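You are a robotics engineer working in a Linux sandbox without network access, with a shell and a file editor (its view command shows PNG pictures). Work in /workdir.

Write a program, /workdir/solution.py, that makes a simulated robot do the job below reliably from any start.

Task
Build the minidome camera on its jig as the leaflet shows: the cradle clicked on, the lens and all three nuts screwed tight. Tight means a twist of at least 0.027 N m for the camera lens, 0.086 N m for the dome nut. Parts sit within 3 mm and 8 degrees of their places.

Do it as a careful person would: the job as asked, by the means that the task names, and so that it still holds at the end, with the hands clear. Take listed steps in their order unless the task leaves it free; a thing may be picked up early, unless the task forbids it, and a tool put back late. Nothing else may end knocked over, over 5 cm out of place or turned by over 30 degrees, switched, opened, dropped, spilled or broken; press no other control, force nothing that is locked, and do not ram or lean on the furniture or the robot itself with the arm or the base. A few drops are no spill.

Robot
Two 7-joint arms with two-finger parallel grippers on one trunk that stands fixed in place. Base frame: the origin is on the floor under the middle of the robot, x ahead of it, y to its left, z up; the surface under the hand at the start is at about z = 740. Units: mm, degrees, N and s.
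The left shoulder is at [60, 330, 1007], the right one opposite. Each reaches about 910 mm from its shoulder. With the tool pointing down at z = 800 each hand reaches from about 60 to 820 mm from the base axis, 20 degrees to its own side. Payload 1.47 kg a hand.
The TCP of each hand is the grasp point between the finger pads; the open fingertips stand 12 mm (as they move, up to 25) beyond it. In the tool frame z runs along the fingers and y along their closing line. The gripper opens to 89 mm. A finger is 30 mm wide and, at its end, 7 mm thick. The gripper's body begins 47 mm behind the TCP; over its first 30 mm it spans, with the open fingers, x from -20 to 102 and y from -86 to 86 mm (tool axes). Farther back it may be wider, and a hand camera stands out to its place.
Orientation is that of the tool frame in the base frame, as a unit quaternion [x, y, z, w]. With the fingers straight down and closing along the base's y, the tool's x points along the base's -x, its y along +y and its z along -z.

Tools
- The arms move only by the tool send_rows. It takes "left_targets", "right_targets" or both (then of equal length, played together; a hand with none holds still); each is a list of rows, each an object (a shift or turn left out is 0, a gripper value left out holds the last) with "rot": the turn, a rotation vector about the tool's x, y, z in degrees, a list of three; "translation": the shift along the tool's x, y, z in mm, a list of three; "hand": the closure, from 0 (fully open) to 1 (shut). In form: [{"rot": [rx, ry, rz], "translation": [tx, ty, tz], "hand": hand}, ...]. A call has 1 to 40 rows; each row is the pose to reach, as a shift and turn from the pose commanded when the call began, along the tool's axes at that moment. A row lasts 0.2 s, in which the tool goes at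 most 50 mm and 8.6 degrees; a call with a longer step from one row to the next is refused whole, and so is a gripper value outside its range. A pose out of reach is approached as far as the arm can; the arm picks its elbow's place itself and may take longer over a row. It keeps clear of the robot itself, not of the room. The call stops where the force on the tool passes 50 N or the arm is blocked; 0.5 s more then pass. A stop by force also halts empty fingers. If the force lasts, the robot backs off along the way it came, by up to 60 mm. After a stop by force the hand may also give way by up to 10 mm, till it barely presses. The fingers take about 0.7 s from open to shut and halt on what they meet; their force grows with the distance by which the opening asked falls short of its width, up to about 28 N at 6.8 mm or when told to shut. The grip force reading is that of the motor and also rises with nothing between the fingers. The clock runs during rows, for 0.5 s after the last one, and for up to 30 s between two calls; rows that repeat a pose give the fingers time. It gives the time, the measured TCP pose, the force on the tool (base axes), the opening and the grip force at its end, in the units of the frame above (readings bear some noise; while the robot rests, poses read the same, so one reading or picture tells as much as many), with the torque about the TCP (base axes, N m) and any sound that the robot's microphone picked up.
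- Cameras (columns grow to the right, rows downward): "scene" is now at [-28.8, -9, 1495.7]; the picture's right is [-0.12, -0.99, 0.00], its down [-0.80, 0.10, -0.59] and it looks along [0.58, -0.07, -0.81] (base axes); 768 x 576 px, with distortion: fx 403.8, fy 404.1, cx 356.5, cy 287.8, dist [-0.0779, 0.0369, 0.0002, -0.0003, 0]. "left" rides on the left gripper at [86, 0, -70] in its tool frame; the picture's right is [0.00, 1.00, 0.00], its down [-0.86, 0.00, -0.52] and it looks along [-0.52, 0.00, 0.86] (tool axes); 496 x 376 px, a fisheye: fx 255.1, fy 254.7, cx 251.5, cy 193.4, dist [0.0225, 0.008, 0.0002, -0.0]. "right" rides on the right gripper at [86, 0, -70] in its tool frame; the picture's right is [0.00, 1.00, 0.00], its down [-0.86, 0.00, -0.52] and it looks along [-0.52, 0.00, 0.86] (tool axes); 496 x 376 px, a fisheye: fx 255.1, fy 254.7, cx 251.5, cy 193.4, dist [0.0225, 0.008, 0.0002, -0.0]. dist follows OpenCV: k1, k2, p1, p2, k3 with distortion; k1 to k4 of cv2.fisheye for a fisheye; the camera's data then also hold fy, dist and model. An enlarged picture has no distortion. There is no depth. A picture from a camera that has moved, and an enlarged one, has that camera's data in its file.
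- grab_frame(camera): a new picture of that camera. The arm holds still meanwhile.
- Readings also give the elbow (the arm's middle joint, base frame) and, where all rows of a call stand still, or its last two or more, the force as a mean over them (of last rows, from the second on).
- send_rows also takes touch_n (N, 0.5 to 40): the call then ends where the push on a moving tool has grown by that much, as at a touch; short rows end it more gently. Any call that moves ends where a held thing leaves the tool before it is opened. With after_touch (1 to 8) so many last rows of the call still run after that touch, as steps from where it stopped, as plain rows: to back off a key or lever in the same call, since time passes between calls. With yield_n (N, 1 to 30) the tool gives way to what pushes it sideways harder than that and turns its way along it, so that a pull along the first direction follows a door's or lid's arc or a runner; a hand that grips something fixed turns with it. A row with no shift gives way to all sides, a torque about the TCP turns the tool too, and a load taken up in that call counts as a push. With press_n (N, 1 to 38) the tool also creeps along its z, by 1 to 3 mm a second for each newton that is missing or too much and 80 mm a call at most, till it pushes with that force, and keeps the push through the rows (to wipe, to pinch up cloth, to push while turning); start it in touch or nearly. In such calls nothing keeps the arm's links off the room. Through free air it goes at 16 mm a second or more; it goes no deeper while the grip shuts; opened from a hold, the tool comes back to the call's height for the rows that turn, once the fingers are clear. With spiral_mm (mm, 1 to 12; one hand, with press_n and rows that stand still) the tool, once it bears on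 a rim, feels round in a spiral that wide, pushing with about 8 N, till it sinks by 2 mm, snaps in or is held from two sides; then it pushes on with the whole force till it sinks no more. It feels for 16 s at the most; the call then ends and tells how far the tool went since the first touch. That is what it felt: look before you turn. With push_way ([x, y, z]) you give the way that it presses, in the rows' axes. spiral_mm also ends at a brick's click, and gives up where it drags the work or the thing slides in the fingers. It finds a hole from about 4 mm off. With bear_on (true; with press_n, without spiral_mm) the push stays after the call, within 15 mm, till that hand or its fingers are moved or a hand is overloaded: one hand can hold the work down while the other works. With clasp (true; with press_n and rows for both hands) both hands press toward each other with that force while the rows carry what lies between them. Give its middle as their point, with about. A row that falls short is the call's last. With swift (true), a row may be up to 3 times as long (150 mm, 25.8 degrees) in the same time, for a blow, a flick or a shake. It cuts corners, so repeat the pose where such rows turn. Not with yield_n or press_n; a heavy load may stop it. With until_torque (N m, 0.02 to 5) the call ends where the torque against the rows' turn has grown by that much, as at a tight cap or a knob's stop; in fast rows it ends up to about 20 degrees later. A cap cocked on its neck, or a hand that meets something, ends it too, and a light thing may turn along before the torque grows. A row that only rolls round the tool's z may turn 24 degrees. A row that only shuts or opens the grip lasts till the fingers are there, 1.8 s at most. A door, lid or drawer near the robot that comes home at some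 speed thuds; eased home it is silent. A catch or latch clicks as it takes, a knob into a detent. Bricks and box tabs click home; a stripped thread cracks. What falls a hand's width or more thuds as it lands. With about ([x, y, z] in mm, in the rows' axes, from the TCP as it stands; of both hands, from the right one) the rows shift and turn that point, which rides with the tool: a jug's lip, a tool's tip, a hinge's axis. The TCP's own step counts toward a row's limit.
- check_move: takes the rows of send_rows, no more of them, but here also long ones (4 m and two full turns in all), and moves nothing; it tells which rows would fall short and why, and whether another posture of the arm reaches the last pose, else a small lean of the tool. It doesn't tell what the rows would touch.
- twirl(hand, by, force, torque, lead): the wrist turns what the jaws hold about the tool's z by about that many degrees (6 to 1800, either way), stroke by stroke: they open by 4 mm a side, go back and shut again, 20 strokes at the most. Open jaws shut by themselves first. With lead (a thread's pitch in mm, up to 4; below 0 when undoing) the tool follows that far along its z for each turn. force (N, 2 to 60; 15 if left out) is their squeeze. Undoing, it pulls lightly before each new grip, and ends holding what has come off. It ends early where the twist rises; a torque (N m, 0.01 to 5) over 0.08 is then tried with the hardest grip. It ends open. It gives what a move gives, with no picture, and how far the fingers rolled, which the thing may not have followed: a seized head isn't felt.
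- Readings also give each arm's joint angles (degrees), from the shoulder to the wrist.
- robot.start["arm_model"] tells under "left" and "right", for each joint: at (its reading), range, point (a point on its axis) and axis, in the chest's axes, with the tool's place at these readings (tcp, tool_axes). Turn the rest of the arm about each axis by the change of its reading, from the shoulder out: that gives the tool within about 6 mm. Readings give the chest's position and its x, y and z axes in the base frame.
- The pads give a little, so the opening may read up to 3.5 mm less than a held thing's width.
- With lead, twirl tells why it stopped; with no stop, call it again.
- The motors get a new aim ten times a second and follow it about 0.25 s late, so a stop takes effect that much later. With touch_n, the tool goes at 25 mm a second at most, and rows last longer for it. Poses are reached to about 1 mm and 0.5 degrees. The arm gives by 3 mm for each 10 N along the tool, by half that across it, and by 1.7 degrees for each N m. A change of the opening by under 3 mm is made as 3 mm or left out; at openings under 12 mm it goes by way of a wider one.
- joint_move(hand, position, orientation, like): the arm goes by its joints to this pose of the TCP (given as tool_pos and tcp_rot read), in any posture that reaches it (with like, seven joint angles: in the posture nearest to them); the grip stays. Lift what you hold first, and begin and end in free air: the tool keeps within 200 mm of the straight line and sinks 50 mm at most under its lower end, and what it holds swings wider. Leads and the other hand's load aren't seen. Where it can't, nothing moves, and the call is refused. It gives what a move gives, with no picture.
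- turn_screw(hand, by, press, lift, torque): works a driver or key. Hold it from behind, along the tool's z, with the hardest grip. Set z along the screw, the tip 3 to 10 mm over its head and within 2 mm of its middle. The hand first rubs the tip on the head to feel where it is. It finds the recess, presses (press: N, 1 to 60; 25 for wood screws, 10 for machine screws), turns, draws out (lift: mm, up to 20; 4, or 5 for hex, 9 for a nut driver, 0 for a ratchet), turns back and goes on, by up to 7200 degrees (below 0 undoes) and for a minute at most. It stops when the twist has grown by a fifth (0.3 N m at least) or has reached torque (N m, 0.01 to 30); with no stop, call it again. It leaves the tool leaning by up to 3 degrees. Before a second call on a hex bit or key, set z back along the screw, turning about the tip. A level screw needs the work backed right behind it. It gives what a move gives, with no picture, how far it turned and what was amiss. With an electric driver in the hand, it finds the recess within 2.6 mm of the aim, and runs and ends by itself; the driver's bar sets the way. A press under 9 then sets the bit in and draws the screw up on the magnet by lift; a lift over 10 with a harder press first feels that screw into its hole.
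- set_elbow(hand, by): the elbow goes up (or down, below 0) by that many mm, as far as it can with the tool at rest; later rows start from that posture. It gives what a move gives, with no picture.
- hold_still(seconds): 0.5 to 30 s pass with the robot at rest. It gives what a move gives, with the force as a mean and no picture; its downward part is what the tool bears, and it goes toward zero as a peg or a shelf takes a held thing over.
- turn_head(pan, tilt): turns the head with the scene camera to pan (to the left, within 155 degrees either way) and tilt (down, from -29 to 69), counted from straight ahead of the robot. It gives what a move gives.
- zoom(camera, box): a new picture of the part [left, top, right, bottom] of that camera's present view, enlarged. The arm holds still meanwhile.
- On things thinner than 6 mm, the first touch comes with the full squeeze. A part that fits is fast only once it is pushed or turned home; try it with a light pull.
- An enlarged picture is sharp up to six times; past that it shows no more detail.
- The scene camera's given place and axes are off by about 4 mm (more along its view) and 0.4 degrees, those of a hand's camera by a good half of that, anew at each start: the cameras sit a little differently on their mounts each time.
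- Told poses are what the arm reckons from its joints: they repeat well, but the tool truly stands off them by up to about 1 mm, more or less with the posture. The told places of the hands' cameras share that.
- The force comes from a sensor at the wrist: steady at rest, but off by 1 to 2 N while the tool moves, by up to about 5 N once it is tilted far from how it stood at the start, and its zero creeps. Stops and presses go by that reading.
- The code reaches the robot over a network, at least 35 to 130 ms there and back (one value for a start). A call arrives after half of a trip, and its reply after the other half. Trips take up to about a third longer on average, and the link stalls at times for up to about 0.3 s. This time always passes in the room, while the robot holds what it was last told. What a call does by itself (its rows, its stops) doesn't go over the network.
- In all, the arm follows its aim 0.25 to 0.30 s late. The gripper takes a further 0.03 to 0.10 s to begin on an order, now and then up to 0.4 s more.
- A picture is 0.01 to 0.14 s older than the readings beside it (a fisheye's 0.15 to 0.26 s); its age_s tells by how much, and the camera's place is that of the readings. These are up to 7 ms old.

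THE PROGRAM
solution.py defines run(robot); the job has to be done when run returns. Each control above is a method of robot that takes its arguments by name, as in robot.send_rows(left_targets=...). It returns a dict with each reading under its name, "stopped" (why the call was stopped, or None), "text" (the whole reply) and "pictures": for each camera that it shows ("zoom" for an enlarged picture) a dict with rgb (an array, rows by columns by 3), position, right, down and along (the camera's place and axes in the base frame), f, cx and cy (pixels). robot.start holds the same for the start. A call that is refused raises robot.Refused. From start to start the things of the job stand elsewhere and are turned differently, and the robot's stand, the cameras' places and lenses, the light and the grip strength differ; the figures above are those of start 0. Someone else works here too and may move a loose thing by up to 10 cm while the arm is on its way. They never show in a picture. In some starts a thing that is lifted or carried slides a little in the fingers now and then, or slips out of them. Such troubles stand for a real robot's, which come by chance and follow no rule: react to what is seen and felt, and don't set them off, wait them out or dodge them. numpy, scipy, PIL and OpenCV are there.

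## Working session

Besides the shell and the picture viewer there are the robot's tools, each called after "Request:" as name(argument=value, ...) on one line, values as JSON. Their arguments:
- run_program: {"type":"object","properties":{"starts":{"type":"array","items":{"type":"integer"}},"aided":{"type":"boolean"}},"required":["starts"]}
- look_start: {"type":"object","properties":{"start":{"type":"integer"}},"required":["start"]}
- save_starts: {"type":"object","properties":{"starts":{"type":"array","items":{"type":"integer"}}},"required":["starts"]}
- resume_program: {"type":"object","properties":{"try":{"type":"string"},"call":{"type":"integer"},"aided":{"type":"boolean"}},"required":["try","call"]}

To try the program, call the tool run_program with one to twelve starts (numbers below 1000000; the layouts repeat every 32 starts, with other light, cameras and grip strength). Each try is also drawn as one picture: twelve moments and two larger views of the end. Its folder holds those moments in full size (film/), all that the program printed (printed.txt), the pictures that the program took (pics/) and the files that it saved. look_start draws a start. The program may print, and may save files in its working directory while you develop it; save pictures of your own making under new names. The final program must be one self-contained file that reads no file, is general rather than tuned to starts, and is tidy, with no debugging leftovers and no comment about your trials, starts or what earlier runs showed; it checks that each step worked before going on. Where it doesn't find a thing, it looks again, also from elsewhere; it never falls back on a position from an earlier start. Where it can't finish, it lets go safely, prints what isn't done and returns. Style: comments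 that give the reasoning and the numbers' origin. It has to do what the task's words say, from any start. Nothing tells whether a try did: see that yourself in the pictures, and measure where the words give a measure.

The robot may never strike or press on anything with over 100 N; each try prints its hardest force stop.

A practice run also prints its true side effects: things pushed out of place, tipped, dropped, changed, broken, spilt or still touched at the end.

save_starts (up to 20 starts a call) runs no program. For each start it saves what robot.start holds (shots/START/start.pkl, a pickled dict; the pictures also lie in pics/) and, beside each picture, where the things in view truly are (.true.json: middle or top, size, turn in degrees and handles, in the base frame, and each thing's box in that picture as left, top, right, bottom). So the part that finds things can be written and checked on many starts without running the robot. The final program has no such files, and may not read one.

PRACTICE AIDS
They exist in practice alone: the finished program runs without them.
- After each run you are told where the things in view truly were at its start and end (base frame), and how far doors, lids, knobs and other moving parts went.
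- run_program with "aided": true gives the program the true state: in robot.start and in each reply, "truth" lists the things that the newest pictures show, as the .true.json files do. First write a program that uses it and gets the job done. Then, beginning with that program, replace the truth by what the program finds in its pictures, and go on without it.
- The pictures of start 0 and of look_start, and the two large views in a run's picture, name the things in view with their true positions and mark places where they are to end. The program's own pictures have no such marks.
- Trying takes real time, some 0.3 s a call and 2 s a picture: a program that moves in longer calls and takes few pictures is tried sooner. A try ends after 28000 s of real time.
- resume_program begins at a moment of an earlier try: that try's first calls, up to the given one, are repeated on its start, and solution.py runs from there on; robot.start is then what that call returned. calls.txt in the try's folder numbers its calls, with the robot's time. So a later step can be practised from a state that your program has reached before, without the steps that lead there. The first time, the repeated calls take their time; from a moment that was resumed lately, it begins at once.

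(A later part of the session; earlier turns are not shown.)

View /workdir/pics/a.png

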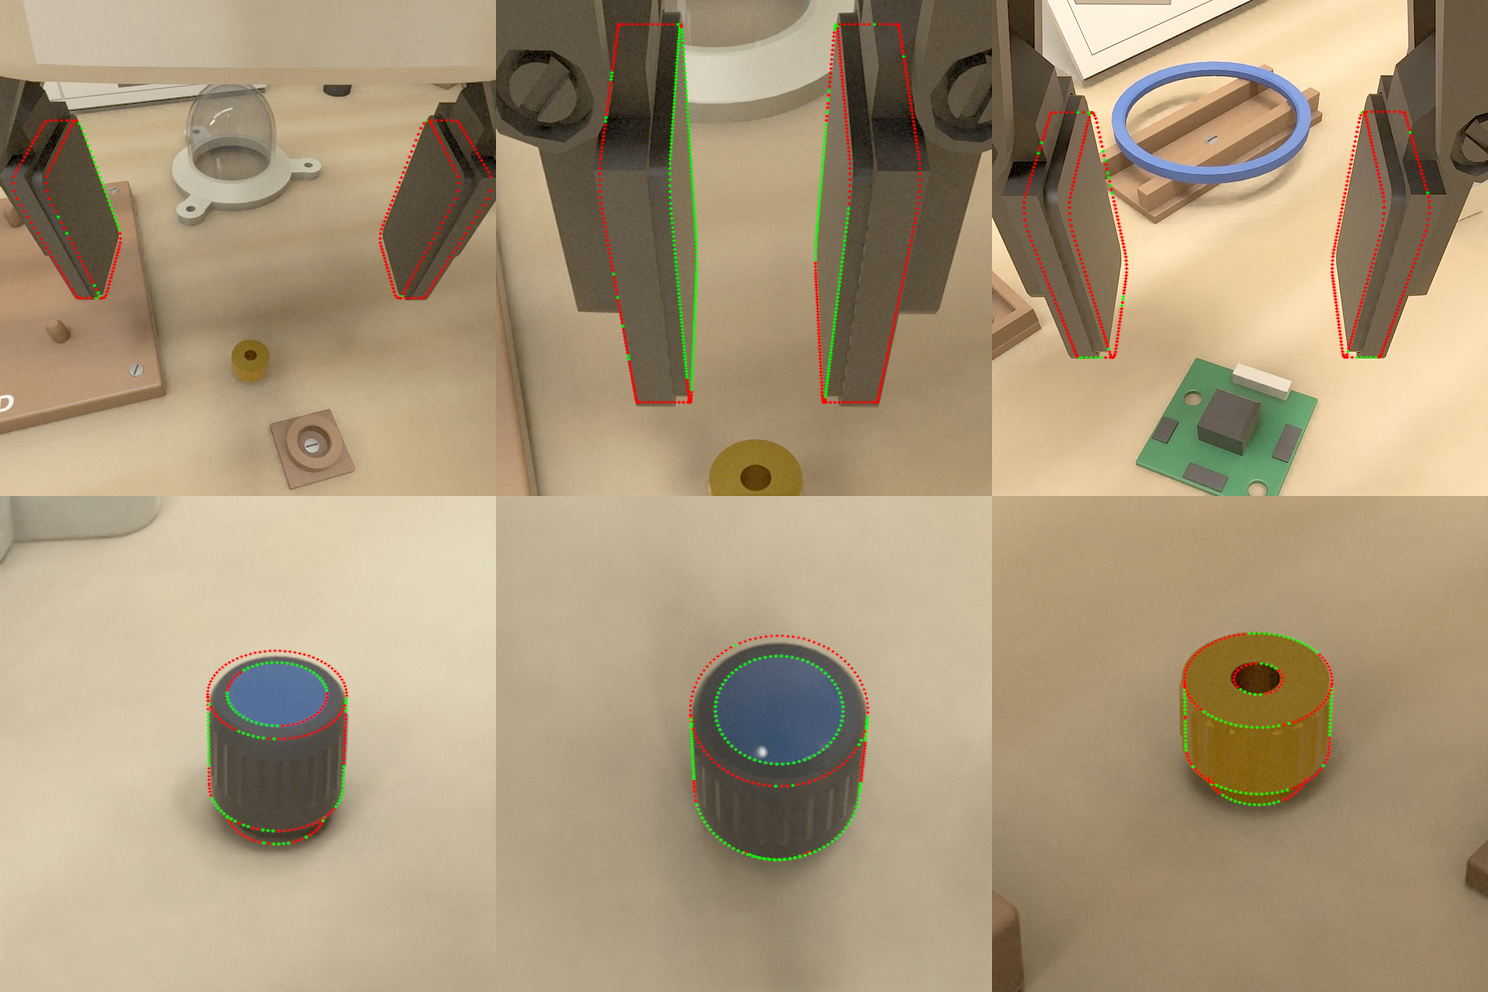

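```bash
cd /workdir; ls -la . src dev runs; wc -l src/* dev/*.py
```

```text
.:
total 60
drwxr-xr-x  8 agent agent  4096 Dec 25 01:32 .
drwxr-xr-x 22 root  root   4096 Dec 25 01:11 ..
drwxr-xr-x  2 agent agent  4096 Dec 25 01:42 dev
drwxr-xr-x  2 agent agent  4096 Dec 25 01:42 pics
drwxr-xr-x  9 agent agent  4096 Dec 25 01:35 runs
drwxr-xr-x 18 agent agent  4096 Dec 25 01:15 shots
-rw-r--r--  1 agent agent 21298 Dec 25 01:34 solution.py
drwxr-xr-x  2 agent agent  4096 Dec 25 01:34 src
drwxr-xr-x  3 agent agent  4096 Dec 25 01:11 start0

dev:
total 56
drwxr-xr-x 2 agent agent 4096 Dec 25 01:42 .
drwxr-xr-x 8 agent agent 4096 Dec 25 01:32 ..
-rw-r--r-- 1 agent agent 4525 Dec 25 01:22 base.py
-rw-r--r-- 1 agent agent 4938 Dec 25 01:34 collect.py
-rw-r--r-- 1 agent agent 6092 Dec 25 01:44 dims.pkl
-rw-r--r-- 1 agent agent 9193 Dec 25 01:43 dims.py
-rw-r--r-- 1 agent agent 1085 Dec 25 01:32 lib.py
-rw-r--r-- 1 agent agent  891 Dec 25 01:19 mos.py
-rw-r--r-- 1 agent agent 1798 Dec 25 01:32 shapes0.py

runs:
total 36
drwxr-xr-x 9 agent agent 4096 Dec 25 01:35 .
drwxr-xr-x 8 agent agent 4096 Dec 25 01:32 ..
drwxr-xr-x 4 agent agent 4096 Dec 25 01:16 002_start0
drwxr-xr-x 4 agent agent 4096 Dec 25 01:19 003_start0
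drwxr-xr-x 4 agent agent 4096 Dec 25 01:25 004_start0
drwxr-xr-x 4 agent agent 4096 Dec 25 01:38 005_start0
drwxr-xr-x 4 agent agent 4096 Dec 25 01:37 005_start13
drwxr-xr-x 4 agent agent 4096 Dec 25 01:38 005_start2
drwxr-xr-x 4 agent agent 4096 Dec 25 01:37 005_start7

src:
total 36
drwxr-xr-x 2 agent agent 4096 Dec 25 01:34 .
drwxr-xr-x 8 agent agent 4096 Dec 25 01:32 ..
-rw-r--r-- 1 agent agent 1922 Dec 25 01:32 10_geom.py
-rw-r--r-- 1 agent agent 7084 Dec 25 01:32 20_solid.py
-rw-r--r-- 1 agent agent 8129 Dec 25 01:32 40_view.py
-rw-r--r-- 1 agent agent 6309 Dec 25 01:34 50_arm.py
   78 src/10_geom.py
  136 src/20_solid.py
  154 src/40_view.py
  116 src/50_arm.py
   92 dev/base.py
   67 dev/collect.py
  114 dev/dims.py
   18 dev/lib.py
   19 dev/mos.py
   21 dev/shapes0.py
  815 total
```

```bash
cd /workdir; cat src/10_geom.py src/20_solid.py src/40_view.py
```

```text
import numpy as np
import cv2
from scipy import ndimage
from scipy.optimize import least_squares
from scipy.spatial.transform import Rotation


# ---------------------------------------------------------------- poses (4 x 4 matrices, mm and degrees)

def shift(x=0.0, y=0.0, z=0.0):
    pose = np.eye(4)
    pose[:3, 3] = x, y, z
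    return pose


def turn(x=0.0, y=0.0, z=0.0):
    """A pure turn, given as a rotation vector."""
    pose = np.eye(4)
    pose[:3, :3] = cv2.Rodrigues(np.radians([x, y, z]).astype(float))[0]
    return pose


def upright(place, yaw=0.0):
    return shift(*place) @ turn(z=yaw)


def inverse(pose):
    back = np.eye(4)
    back[:3, :3] = pose[:3, :3].T
    back[:3, 3] = -pose[:3, :3].T @ pose[:3, 3]
    return back


def carry(pose, points):
    return np.asarray(points, float) @ pose[:3, :3].T + pose[:3, 3]


def rotvec(pose):
    return np.degrees(Rotation.from_matrix(pose[:3, :3]).as_rotvec())


def yaw_of(pose):
    return np.degrees(np.arctan2(pose[1, 0] - pose[0, 1], pose[0, 0] + pose[1, 1]))


def lean_of(pose):
    """Angle between the pose's z axis and the vertical, whether it points up or down."""
    return np.degrees(np.arccos(min(1.0, abs(pose[2, 2]))))


def nudged(pose, step):
    """The pose shifted by step[:3] and turned about its own origin by step[3:], both along the base axes."""
    moved = turn(*step[3:]) @ pose
    moved[:3, 3] = pose[:3, 3] + step[:3]
    return moved


def gap(start, end):
    """The step for which nudged(start, step) is end."""
    return np.r_[end[:3, 3] - start[:3, 3], rotvec(end @ inverse(start))]


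def raised(pose, height):
    return shift(z=height) @ pose


def wrapped(angle, period=360.0):
    return (angle + period / 2) % period - period / 2


def polar(radius, angle):
    return radius * np.array([np.cos(np.radians(angle)), np.sin(np.radians(angle))])


def norm(vector):
    return float(np.linalg.norm(vector))


# ---------------------------------------------------------------- shapes

class Solid:
    """A profile of (radius, height) corners, listed anticlockwise, swept round an upright axis.

    With a core (half sizes in x and y) the sweep follows a rectangle at that radius from the core:
    its corners are round, or sharp if square is set. That covers discs, rings, boxes, trays and lugs.
    """

    def __init__(self, profile, at=None, core=(0.0, 0.0), square=False):
        self.profile = np.array(profile, float)
        self.at = np.eye(4) if at is None else at
        self.back = inverse(self.at)
        self.core, self.square = np.array(core, float), square
        self.low = np.r_[-self.core - self.profile[:, 0].max(), self.profile[:, 1].min()]
        self.high = np.r_[self.core + self.profile[:, 0].max(), self.profile[:, 1].max()]

    def contains(self, points):
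        local = carry(self.back, points)
        inside = np.all((local > self.low) & (local < self.high), axis=1)
        local = local[inside]
        out = np.maximum(np.abs(local[:, :2]) - self.core, 0.0)
        radius = (out.max(axis=1) if self.square else np.hypot(*out.T)) + 1e-6
        odd = np.zeros(len(local), bool)
        for (r0, z0), (r1, z1) in zip(self.profile, np.roll(self.profile, -1, axis=0)):
            if z0 != z1:
                spans = (local[:, 2] >= z0) != (local[:, 2] >= z1)
                odd ^= spans & (radius < r0 + (local[:, 2] - z0) * (r1 - r0) / (z1 - z0))
        inside[inside] = odd
        return inside

    def _round_trip(self, radius, spacing):
        """Points of the sweep at one radius, and the outward direction at each."""
        points, outward = [], []
        sides = self.core + (radius if self.square else 0.0)
        for quarter in range(4):
            normal = np.round(polar(1, 90 * quarter))
            length = sides[1 - quarter % 2]
            count = int(round(2 * length / spacing))
            along = ((np.arange(count) + 0.5) / max(count, 1) * 2 - 1) * length
            points.append(normal * (self.core + radius) + np.outer(along, [-normal[1], normal[0]]))
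            outward.append(np.tile(normal, (count, 1)))
            if not self.square:
                count = max(2, int(round(radius * np.pi / 2 / spacing)))
                arc = polar(1, 90 * (quarter + (np.arange(count) + 0.5) / count)).T
                points.append(np.sign(arc) * self.core + radius * arc)
                outward.append(arc)
        return np.vstack(points), np.vstack(outward)

    def edges(self, eye, spacing):
        """Points on all creases and on the outline seen from eye: (point, direction, a point just inside)."""
        eye = carry(self.back, eye)
        found = []
        before, after = np.roll(self.profile, 1, axis=0), np.roll(self.profile, -1, axis=0)
        for earlier, corner, later in zip(before, self.profile, after):
            come, go = corner - earlier, later - corner
            come, go = come / norm(come), go / norm(go)
            if corner[0] > 0:
                flat, outward = self._round_trip(corner[0], spacing)
                inward = np.array([-come[1] - go[1], come[0] + go[0]])
                ones = np.ones((len(flat), 1))
                found.append((np.c_[flat, corner[1] * ones], np.c_[-outward[:, 1], outward[:, 0], 0 * ones],
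                              np.c_[inward[0] * outward, inward[1] * ones]))
            if go[1] == 0 or max(corner[0], later[0]) == 0:
                continue
            count = max(1, int(round(norm(later - corner) / spacing)))
            line = corner + np.outer((np.arange(count) + 0.5) / count, later - corner)
            for signs in ((1, 1), (-1, 1), (-1, -1), (1, -1)):
                ways = [np.array(signs, float)] if self.square else self._grazing(eye, signs, line.mean(0), go)
                for way in ways:
                    found.append((np.c_[self.core * signs + np.outer(line[:, 0], way), line[:, 1]],
                                  np.tile(np.r_[go[0] * way, go[1]], (count, 1)),
                                  np.tile(np.r_[-go[1] * way, go[0]], (count, 1))))
        points, directions, inward = (np.vstack(column) for column in zip(*found))
        return carry(self.at, points), directions @ self.at[:3, :3].T, carry(self.at, points + 0.2 * inward)

    def _grazing(self, eye, signs, middle, slope):
        """Directions, within one round corner, in which a line of sight grazes the flank."""
        toward = eye[:2] - self.core * signs
        cosine = (middle[0] - slope[0] / slope[1] * (middle[1] - eye[2])) / max(norm(toward), 1e-6)
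        if abs(cosine) >= 1:
            return []
        bearing, spread = np.degrees(np.arctan2(toward[1], toward[0])), np.degrees(np.arccos(cosine))
        return [way for way in (polar(1, bearing + spread), polar(1, bearing - spread)) if np.all(way * signs > 0)]


def rod(radius, bottom, top, at=None, chamfer=0.0, **shape):
    cap = [(radius, top - chamfer), (radius - chamfer, top)] if chamfer else [(radius, top)]
    return Solid([(0, bottom), (radius, bottom), *cap, (0, top)], at, **shape)


def box(length, width, bottom, top, at=None, chamfer=0.0):
    half = min(length, width) / 2
    return rod(half, bottom, top, at, chamfer, core=(length / 2 - half, width / 2 - half), square=True)


def inside_any(solids, points):
    inside = np.zeros(len(points), bool)
    for solid in solids:
        inside |= solid.contains(points)
    return inside


def moved(solids, pose):
    return [Solid(s.profile, pose @ s.at, s.core, s.square) for s in solids]


def in_sight(points, eye, solids):
    """Which points the eye can see: steps along each line of sight, finer near the point."""
    toward = eye - points
    toward /= np.linalg.norm(toward, axis=1, keepdims=True)
    steps = np.r_[0.3, 0.7, 1.2, 2:12:1.0, 12:40:2.0, 40:120:4.0]
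    free = np.ones(len(points), bool)
    for solid in solids:
        # Only the lines that cross the solid's bounding box need to be stepped along.
        start, way = carry(solid.back, points), toward @ solid.at[:3, :3] + 1e-9
        first, second = (solid.low - start) / way, (solid.high - start) / way
        enter, leave = np.minimum(first, second).max(axis=1), np.maximum(first, second).min(axis=1)
        line, step = np.nonzero((steps > enter[:, None]) & (steps < leave[:, None]) & free[:, None])
        free[line[solid.contains(points[line] + toward[line] * steps[step, None])]] = False
    return free


def visible_edges(solids, eye, spacing, blockers=()):
    """Points and directions of the edges that the eye sees; seams within a joined body are no edges."""
    points, directions = [], []
    for solid in solids:
        on_edge, direction, within = solid.edges(eye, spacing)
        real = ~inside_any([other for other in solids if other is not solid], within)
        points.append(on_edge[real])
        directions.append(direction[real])
    points, directions = np.vstack(points), np.vstack(directions)
    seen = in_sight(points, eye, [*solids, *blockers])
    return points[seen], directions[seen]


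# ---------------------------------------------------------------- pictures and model fitting

class View:
    """One picture with the camera that took it. The correction acts in the camera's own frame."""

    def __init__(self, picture, correction=np.eye(4)):
        self.rgb = picture['rgb']
        self.told = np.eye(4)
        self.told[:3] = np.column_stack([picture[key] for key in ('right', 'down', 'along', 'position')])
        self.told[:3, :3] = Rotation.from_matrix(self.told[:3, :3]).as_matrix()
        self.pose = self.told @ correction
        self.focus = np.array([picture['f'], picture.get('fy', picture['f'])])
        self.centre = np.array([picture['cx'], picture['cy']])
        self.model, self.dist = picture.get('model'), picture.get('dist')
        self.size = np.array(self.rgb.shape[1::-1])
        self.smooth = cv2.GaussianBlur(self.rgb.astype(np.float32), (0, 0), 0.9)
        # Most of any picture is plain surface, so its median slope is the slope that grain alone gives.
        self.grain = float(np.median(np.linalg.norm(self.smooth[2:] - self.smooth[:-2], axis=2))) / 2

    @property
    def eye(self):
        return self.pose[:3, 3]

    def project(self, points, pose=None):
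        local = carry(inverse(self.pose if pose is None else pose), np.atleast_2d(points))
        flat = local[:, :2] / np.maximum(local[:, 2:], 1e-3)
        if self.model == 'fisheye':
            off = np.hypot(*local[:, :2].T)[:, None] + 1e-9
            angle = np.arctan2(off, local[:, 2:])
            flat = local[:, :2] / off * angle * np.polyval([*self.dist[::-1], 1], angle ** 2)
        elif self.model:
            flat *= np.polyval([self.dist[4], self.dist[1], self.dist[0], 1], (flat ** 2).sum(axis=1))[:, None]
        return flat * self.focus + self.centre

    def shows(self, pixels, margin=0):
        return np.all((pixels >= margin) & (pixels <= self.size - 1 - margin), axis=1)

    def scale(self, point):
        """Pixels per mm at a point."""
        return self.focus[0] / carry(inverse(self.pose), point)[2]

    def sample(self, pixels):
        """Colours at a rows x columns x 2 array of pixel positions."""
        pixels = pixels.astype(np.float32)
        return cv2.remap(self.smooth, pixels[..., 0], pixels[..., 1], cv2.INTER_LINEAR,
                         borderMode=cv2.BORDER_REPLICATE)


class Trace:
    """The visible edges of a shape in one view, each with the image edge that lies next to it."""

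    def __init__(self, view, solids, pose, blockers=(), pixels_apart=5.0):
        self.view = view
        back = inverse(pose)
        spacing = pixels_apart / view.scale(pose[:3, 3])
        self.points, self.directions = visible_edges(solids, carry(back, view.eye), spacing, moved(blockers, back))
        shown = view.shows(view.project(carry(pose, self.points)), 4)
        self.points, self.directions = self.points[shown], self.directions[shown]
        self.lay(pose)

    def lay(self, pose):
        self.pixels = self.view.project(carry(pose, self.points))
        along = self.view.project(carry(pose, self.points + 0.1 * self.directions)) - self.pixels
        self.along = along / (np.linalg.norm(along, axis=1, keepdims=True) + 1e-9)
        self.across = self.along[:, ::-1] * [1, -1]

    def match(self, pose, reach):
        """Looks across each edge for a step in colour, preferring clear steps that lie near."""
        self.lay(pose)
        half = int(np.ceil(reach)) + 2
        offsets = np.arange(-half, half + 1)
        grid = self.pixels[:, None] + offsets[:, None] * self.across[:, None]
        strip = sum(self.view.sample(grid + side * self.along[:, None]) for side in (-1.5, 0.0, 1.5)) / 3
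        slope = np.linalg.norm(strip[:, 2:] - strip[:, :-2], axis=2) / 2
        left, middle, right = slope[:, :-2], slope[:, 1:-1], slope[:, 2:]
        peak = (middle > left) & (middle >= right) & (middle > 2.5 * self.view.grain)
        where = offsets[2:-2] + 0.5 * (right - left) / np.maximum(2 * middle - left - right, 1e-6) * peak
        clear = middle / (middle + 6 * self.view.grain) * peak
        best = np.arange(len(where)), np.argmax(clear * np.exp(-(where / reach) ** 2), axis=1)
        self.offset, self.weight = where[best], clear[best]
        self.found = self.pixels + self.offset[:, None] * self.across

    def misses(self, pose, camera=None):
        """Distances in pixels from the matched image edges to the shape's edges at another pose."""
        return ((self.view.project(carry(pose, self.points), camera) - self.found) * self.across).sum(axis=1)

    def support(self):
        """The share of the edges that lie on an image edge."""
        return float(np.mean((self.weight > 0) & (np.abs(self.offset) < 1.2))) if len(self.points) else 0.0


def adjust(traces, misses, spread, reach):
    """One robust Gauss-Newton step for misses(step), held to zero by the prior spread of each unknown."""
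    spread = np.array(spread, float)
    free = np.nonzero(spread)[0]
    miss = misses(np.zeros(len(spread)))
    slopes = np.column_stack([(misses(0.01 * np.eye(len(spread))[k]) - miss) / 0.01 for k in free])
    clear = np.concatenate([trace.weight for trace in traces])
    step = np.zeros(len(free))
    for _ in range(4):
        weight = clear / (1 + ((miss + slopes @ step) / (0.35 * reach)) ** 2) ** 2
        information = slopes.T @ (slopes * weight[:, None]) + np.diag(spread[free] ** -2.0)
        step = -np.linalg.solve(information, slopes.T @ (weight * miss))
    whole = np.zeros(len(spread))
    whole[free] = step
    return whole


def fit(view, solids, pose, spread, blockers=(), reaches=(5, 3, 2, 1.5)):
    """Draws a shape onto the image's edges. Returns its pose and the share of edges that agree."""
    for reach in reaches:
        trace = Trace(view, solids, pose, blockers)
        if len(trace.points) < 12:
            return pose, 0.0
        for _ in range(3):
            trace.match(pose, reach)
            pose = nudged(pose, adjust([trace], lambda step: trace.misses(nudged(pose, step)), spread, reach))
    trace.match(pose, reaches[-1])
    return pose, trace.support()


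def search(view, solids, pose, distance, yaws=(0.0,), blockers=()):
    """The best of all level shifts up to distance and of the given turns, by the slopes across the shape's edges."""
    shrink = min(1.0, 2.5 / view.scale(pose[:3, 3]))      # 2.5 px a mm is fine enough to start a fit from
    small = cv2.resize(view.smooth, None, fx=shrink, fy=shrink, interpolation=cv2.INTER_AREA)
    slope_x, slope_y = cv2.Sobel(small, -1, 1, 0) / 8, cv2.Sobel(small, -1, 0, 1) / 8
    origin = view.project(pose[:3, 3])[0]
    per_mm = (view.project(pose[:3, 3] + np.eye(3)[:2]) - origin).T * shrink
    half = int(distance * np.linalg.norm(per_mm, 2)) + 1
    layers = []
    for angle in np.arange(12) * 15.0:
        cosine, sine = polar(1, angle)
        across = np.linalg.norm(cosine * slope_x + sine * slope_y, axis=2)
        along = np.linalg.norm(cosine * slope_y - sine * slope_x, axis=2)
        lined_up = np.maximum(across - 1.5 * along, 0)
        layer = cv2.GaussianBlur(lined_up / (lined_up + 10 * view.grain), (0, 0), 1.0)
        layers.append(np.pad(layer, half))
    moves = np.stack(np.meshgrid(*[np.arange(-half, half + 1)] * 2), axis=-1) @ np.linalg.inv(per_mm).T
    allowed = np.linalg.norm(moves, axis=2) <= distance
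    best = (-1.0, pose)
    for yaw in yaws:
        tried = nudged(pose, [0, 0, 0, 0, 0, yaw])
        trace = Trace(view, solids, tried, blockers, pixels_apart=5 / shrink)
        bins = np.round(np.degrees(np.arctan2(trace.across[:, 1], trace.across[:, 0])) / 15).astype(int) % 12
        score = np.zeros(allowed.shape, np.float32)
        for (column, row), k in zip(np.round((trace.pixels + 0.5) * shrink - 0.5).astype(int), bins):
            score += layers[k][row:row + 2 * half + 1, column:column + 2 * half + 1]
        score *= allowed / max(len(bins), 1)
        top = np.unravel_index(np.argmax(score), score.shape)
        if score[top] > best[0]:
            best = (float(score[top]), shift(*moves[top]) @ tried)
    return best[1], best[0]
```

```bash
cd /workdir; cat src/50_arm.py dev/lib.py dev/collect.py
```

```text
# ---------------------------------------------------------------- the arm as a model

# Balls that cover the links: (joint that carries it, x, y, z, radius), from the shoulder with all joints at zero.
# The forearm's housing stands out 120 mm to the right of the elbow; that is what would meet the side wall.
LINK_BALLS = np.array([(3, 20, 0, 250, 58), (3, 52, 5, 293, 58), (4, 52, -65, 293, 58), (4, 20, -72, 345, 52),
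                       (4, -15, -68, 390, 50), (4, -25, -20, 420, 50), (5, -25, 0, 480, 48), (5, -25, -25, 540, 44),
                       (5, -25, -45, 590, 42), (5, -25, -40, 635, 44), (6, -25, 10, 635, 50), (6, -95, 0, 630, 50),
                       (6, -101, 0, 680, 48)], float)
# The same for the gripper, in the tool frame: body, hand camera and its stalk, and the box on the far side.
HAND_BALLS = np.array([(0, 0, -150, 48), (0, 15, -110, 38), (0, -15, -110, 38), (0, 18, -72, 27), (0, -18, -72, 27),
                       (88, 0, -76, 22), (58, 0, -98, 14), (-40, 0, -84, 22), (-40, 0, -104, 22)], float)
JOINT_MARGIN = 6.0      # degrees kept from a joint's end; beyond it the robot would swing the elbow on its own
TURN_WEIGHT = 200.0     # mm that one radian of the tool counts for when a pose is solved


def tip_depth(opening):
    """How far the fingertips stand beyond the TCP: they ride on 52 mm links, farthest out at 20 mm opening."""
    return 25.3 - 52.0 + np.sqrt(52.0 ** 2 - (opening / 2 - 10.0) ** 2)


def finger_balls(opening):
    """Balls over the pads, their carriers and the knuckles, in the tool frame."""
    half, tip = opening / 2, tip_depth(opening)
    one = [(x, half + 3.5, tip - 4.5, 4.5) for x in (-11, -4, 4, 11)]
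    one += [(x, half + 4.5, tip - back, 7.5) for x in (-8, 8) for back in (15, 29)]
    one += [(0, half + 14, tip - 46, 15), (0, half + 28, tip - 68, 15)]
    return np.vstack([one, np.array(one) * [1, -1, 1, 1]])


class Chain:
    """Forward and inverse kinematics from the robot's own arm model."""

    def __init__(self, model, chest):
        self.at = np.array(model['at'], float)
        self.low, self.high = np.array(model['range'], float).T
        self.points = carry(chest, model['point'])
        axes = np.array(model['axis']) @ chest[:3, :3].T
        self.axes = axes / np.linalg.norm(axes, axis=1, keepdims=True)
        self.cross = np.cross(np.eye(3)[None], self.axes[:, None])
        self.cross_twice = self.cross @ self.cross
        self.tool = np.eye(4)
        self.tool[:3, :3] = Rotation.from_matrix(np.array(model['tool_axes']).T).as_matrix()
        self.tool[:3, 3] = model['tcp']
        self.tool = chest @ self.tool
        self.shoulder = self.points[0]
        self.carrier = LINK_BALLS[:, 0].astype(int) - 1
        stretched = self.frames(np.zeros(7))
        self.balls = np.array([np.r_[carry(inverse(stretched[k]), self.shoulder + ball[1:4]), 1]
                               for k, ball in zip(self.carrier, LINK_BALLS)])
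        # The two arms count their rolls in opposite senses.
        self.senses = np.sign(np.einsum('kij,kj->ki', stretched[:, :3, :3], self.axes).sum(axis=1))

    def frames(self, joints):
        angle = np.radians(joints - self.at)[:, None, None]
        frames = np.tile(np.eye(4), (7, 1, 1))
        frames[:, :3, :3] += np.sin(angle) * self.cross + (1 - np.cos(angle)) * self.cross_twice
        frames[:, :3, 3] = self.points - np.einsum('kij,kj->ki', frames[:, :3, :3], self.points)
        for k in range(1, 7):
            frames[k] = frames[k - 1] @ frames[k]
        return frames

    def pose(self, joints):
        return self.frames(joints)[-1] @ self.tool

    def _linearise(self, joints, target):
        frames = self.frames(joints)
        tool = frames[-1] @ self.tool
        axes = np.einsum('kij,kj->ki', frames[:, :3, :3], self.axes)
        arms = tool[:3, 3] - np.einsum('kij,kj->ki', frames[:, :3, :3], self.points) - frames[:, :3, 3]
        swept = axes[:, [1, 2, 0]] * arms[:, [2, 0, 1]] - axes[:, [2, 0, 1]] * arms[:, [1, 2, 0]]
        twist = cv2.Rodrigues(target[:3, :3] @ tool[:3, :3].T)[0][:, 0]
        return np.vstack([swept.T, TURN_WEIGHT * axes.T]), np.r_[target[:3, 3] - tool[:3, 3], TURN_WEIGHT * twist]

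    def solve(self, joints, target, rounds=12):
        """The nearest posture at the target, by the least joint motion as the robot does it; None if out of reach."""
        joints = np.array(joints, float)
        for _ in range(rounds):
            slopes, miss = self._linearise(joints, target)
            if norm(miss) < 0.5:
                return joints
            step = np.degrees(slopes.T @ np.linalg.solve(slopes @ slopes.T + 25 * np.eye(6), miss))
            joints += step * min(1.0, 25 / np.abs(step).max())
        return None

    def sound(self, joints):
        """Off the joints' ends, and with the elbow bent enough (25 degrees; 23 is straight... ) to move every way."""
        return (joints is not None and joints[3] > 36
                and np.all((joints > self.low + JOINT_MARGIN) & (joints < self.high - JOINT_MARGIN)))

    def postures(self, target):
        """Elbow-up postures at the target, with the elbow swung in steps to both sides."""
        out = target[:3, 3] - self.shoulder
        bearing = np.degrees(np.arctan2(out[1], out[0]))
        seed = self.senses * [bearing, 15, 0, 110, 0, 55, 0]
        plain = self.pose(seed)
        seed[6] = self.senses[6] * rotvec(inverse(plain) @ target)[2]
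        middle = self.solve(seed, target, 40)
        if middle is None:
            return []
        found = [middle]
        for side in (1, -1):
            joints, way = middle, side * self.senses * [1, 0, -1, 0, 0, 0, 0]
            for _ in range(8):
                free = np.linalg.svd(self._linearise(joints, target)[0])[2][-1]
                way = free * np.sign(free @ way)
                joints = self.solve(joints + 20 * way, target)
                if joints is None:
                    break
                found.append(joints)
        found = [np.r_[joints[:6], wrapped(joints[6])] for joints in found]
        return [joints for joints in found if self.sound(joints) and abs(joints[2]) < 100]

    def link_balls(self, joints):
        return np.c_[np.einsum('kij,kj->ki', self.frames(joints)[self.carrier], self.balls)[:, :3], LINK_BALLS[:, 4]]


import glob, pickle, os, time, json
_here = os.path.dirname(os.path.abspath(__file__))
for _f in sorted(glob.glob(_here + '/../src/[0-9]*.py')): exec(compile(open(_f).read(), _f, 'exec'))
np.set_printoptions(precision=2, suppress=True, linewidth=170)
def draw(view, items, k=1):
    im = cv2.resize(view.rgb[:, :, ::-1], None, fx=k, fy=k, interpolation=cv2.INTER_CUBIC)
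    for solids, pose, blockers in items:
        t = Trace(view, solids, pose, blockers)
        if not len(t.points): continue
        t.match(pose, 1.5)
        for p, w, o in zip(t.pixels, t.weight, t.offset):
            cv2.circle(im, tuple(np.round(((p + .5) * k - .5) * 16).astype(int)), 14, (0, 255, 0) if w > 0 and abs(o) < 1.2 else (0, 0, 255), -1, cv2.LINE_AA, 4)
    return im
def mosaic(ims, cols, out):
    H = max(i.shape[0] for i in ims); W = max(i.shape[1] for i in ims)
    M = np.zeros((H * ((len(ims) + cols - 1) // cols), W * cols, 3), np.uint8)
    for k, im in enumerate(ims): M[k // cols * H:k // cols * H + im.shape[0], k % cols * W:k % cols * W + im.shape[1]] = im
    cv2.imwrite(out, M)

def down(yaw): return turn(z=yaw) @ turn(y=180)
def tool_of(o, h):
    T = np.eye(4); T[:3, :3] = Rotation.from_quat(o[h + '_tcp_rot']).as_matrix(); T[:3, 3] = o[h + '_tool_pos']; return T

def run(robot):
    import pickle, time
    t0 = time.time()
    S = dict(o=robot.start)
    ch = {h: Chain(robot.start['arm_model'][h], shift(0, 0, 1007)) for h in ('left', 'right')}
    mount = {h: inverse(tool_of(robot.start, h)) @ View(robot.start['pictures'][h]).told for h in ch}
    truth = {t['name']: t for t in robot.start['truth']}
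    wall = truth['blue sealing ring']['centre'][1] - 639
    def best(h, T):
        c = [(min(b[:, 1] - b[:, 3]) - wall, q) for q in ch[h].postures(T) for b in [ch[h].link_balls(q)]]
        c = [(abs(q[2]), q) for m, q in c if m > 35]
        return min(c, key=lambda a: a[0])[1] if c else None
    def jm(h, T):
        q = best(h, T)
        if q is None: return False
        try: S['o'] = robot.joint_move(hand=h, position=T[:3, 3].tolist(), orientation=Rotation.from_matrix(T[:3, :3]).as_quat().tolist(), like=q.tolist())
        except robot.Refused as e: print('refused', e); return False
        d = np.abs(np.array(S['o'][h + '_joint angles']) - q).max()
        if d > 3 or S['o']['stopped']: print('jm', d, S['o']['stopped'], q.round(), S['o'][h + '_joint angles'])
        return True
    def rows(h, T, hand=None, hold=2):
        D = inverse(tool_of(S['o'], h)) @ T; rv = rotvec(D); n = int(max(norm(D[:3, 3]) / 45, norm(rv) / 8)) + 1
        rr = [dict(translation=(D[:3, 3] * min(k, n) / n).tolist(), rot=(rv * min(k, n) / n).tolist(), **({} if hand is None else {'hand': hand})) for k in range(1, n + hold + 1)]
        S['o'] = robot.send_rows(**{h + '_targets': rr})
        if S['o']['stopped']: print(S['o']['stopped'])
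    def shot(h, P, rad, name, actor=None):
        v = View(robot.start['pictures'][h]); cam = tool_of(S['o'], h) @ mount[h]
        u = v.project(P, cam)[0]; w = max(rad / norm(P - cam[:3, 3]) * 255, 35)
        o = robot.zoom(camera=h, box=[int(max(0, u[0] - w)), int(max(0, u[1] - w)), int(min(495, u[0] + w)), int(min(375, u[1] + w))])
        pic = o['pictures']['zoom']; pic['tool'] = tool_of(S['o'], actor or h); pic['w'] = S['o'][(actor or h) + '_width']; pic['q'] = S['o'][h + '_joint angles']; pic['keys'] = list(o.keys())
        pickle.dump(pic, open(name + '.pkl', 'wb'))
    jm('left', shift(280, 520, 950) @ down(-30)); jm('right', shift(200, -200, 880) @ down(-60))
    o = robot.grab_frame(camera='scene'); pickle.dump(o['pictures']['scene'], open('scene.pkl', 'wb'))
    jig = np.array(truth['blue sealing ring']['centre']) + [-97, -191, -3]
    names = dict(base='dome base', board='camera board', cradle='sensor cradle', block='sensor block', lens='camera lens', ir='infrared ring', hood='lens hood', cover='dome cover', nut='dome nut')
    want = {450: ['base', 'cradle', 'nut', 'jig'], 613: ['block', 'hood', 'lens', 'ir', 'nut'], 445: ['board', 'block'], 612: ['cover', 'block']}[int(truth['dome base']['centre'][0])]
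    for n in want:
        if n == 'jig': P, rad, top = jig, 105, 765
        else:
            t = min([t for t in robot.start['truth'] if t['name'] == names[n]], key=lambda t: abs(t['centre'][1] + 100) + t['centre'][0])
            P, rad, top = np.array(t['centre']), t['size'][0] * .62 + 10, t['foot_top_z'][1]
        h = 'right' if n != 'board' else 'left'
        if h == 'left': jm('right', shift(200, -200, 880) @ down(-60))
        k = 0
        for yaw, tilt in ((-15, 0), (-100, 0), (-185, 0), (-270, 0), (-230, 25), (-140, 25), (-50, 25)):
            T = shift(P[0], P[1], top + 45 + (30 if rad > 60 else 0)) @ down(yaw - (30 if h == 'left' else 0)) @ turn(y=-tilt) @ shift(0, 0, -20)
            if tilt: T = shift(*P) @ down(yaw - (30 if h == 'left' else 0)) @ turn(y=-tilt) @ shift(0, 0, -120)
            if not jm(h, T): print('no', n, yaw, tilt); continue
            rows(h, T); shot(h, P, rad, '%s_%d' % (n, k)); k += 1
            if n in ('nut', 'board') and k in (1, 3):
                for hand in ((0, .45, .8) if k == 1 else (.6,)):
                    rows(h, T, hand, 5); shot(h, carry(T, [0, 0, 12]), 62 - 40 * hand, 'fing_%s_%d_%d' % (h, k, hand * 100))
                rows(h, T, 0)
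        rows(h, raised(tool_of(S['o'], h), 40))
        if h == 'left': jm('left', shift(280, 520, 950) @ down(-30))
    if 'jig' in want:
        jm('right', shift(450, -120, 900) @ down(-90))
        T = shift(450, -120, 925) @ down(-90) @ turn(y=-59) @ turn(y=-31) @ shift(0, 0, -290) @ turn(y=31) @ shift(-86, 0, 70)
        S['o'] = robot.joint_move(hand='left', position=T[:3, 3].tolist(), orientation=Rotation.from_matrix(T[:3, :3]).as_quat().tolist())
        for hand in (0, .5, .75):
            rows('right', shift(450, -120, 900) @ down(-90), hand, 5); shot('left', np.array([450, -120, 935.]), 100, 'side_%d' % (hand * 100), 'right')
    print('real', time.time() - t0, time.process_time())
```

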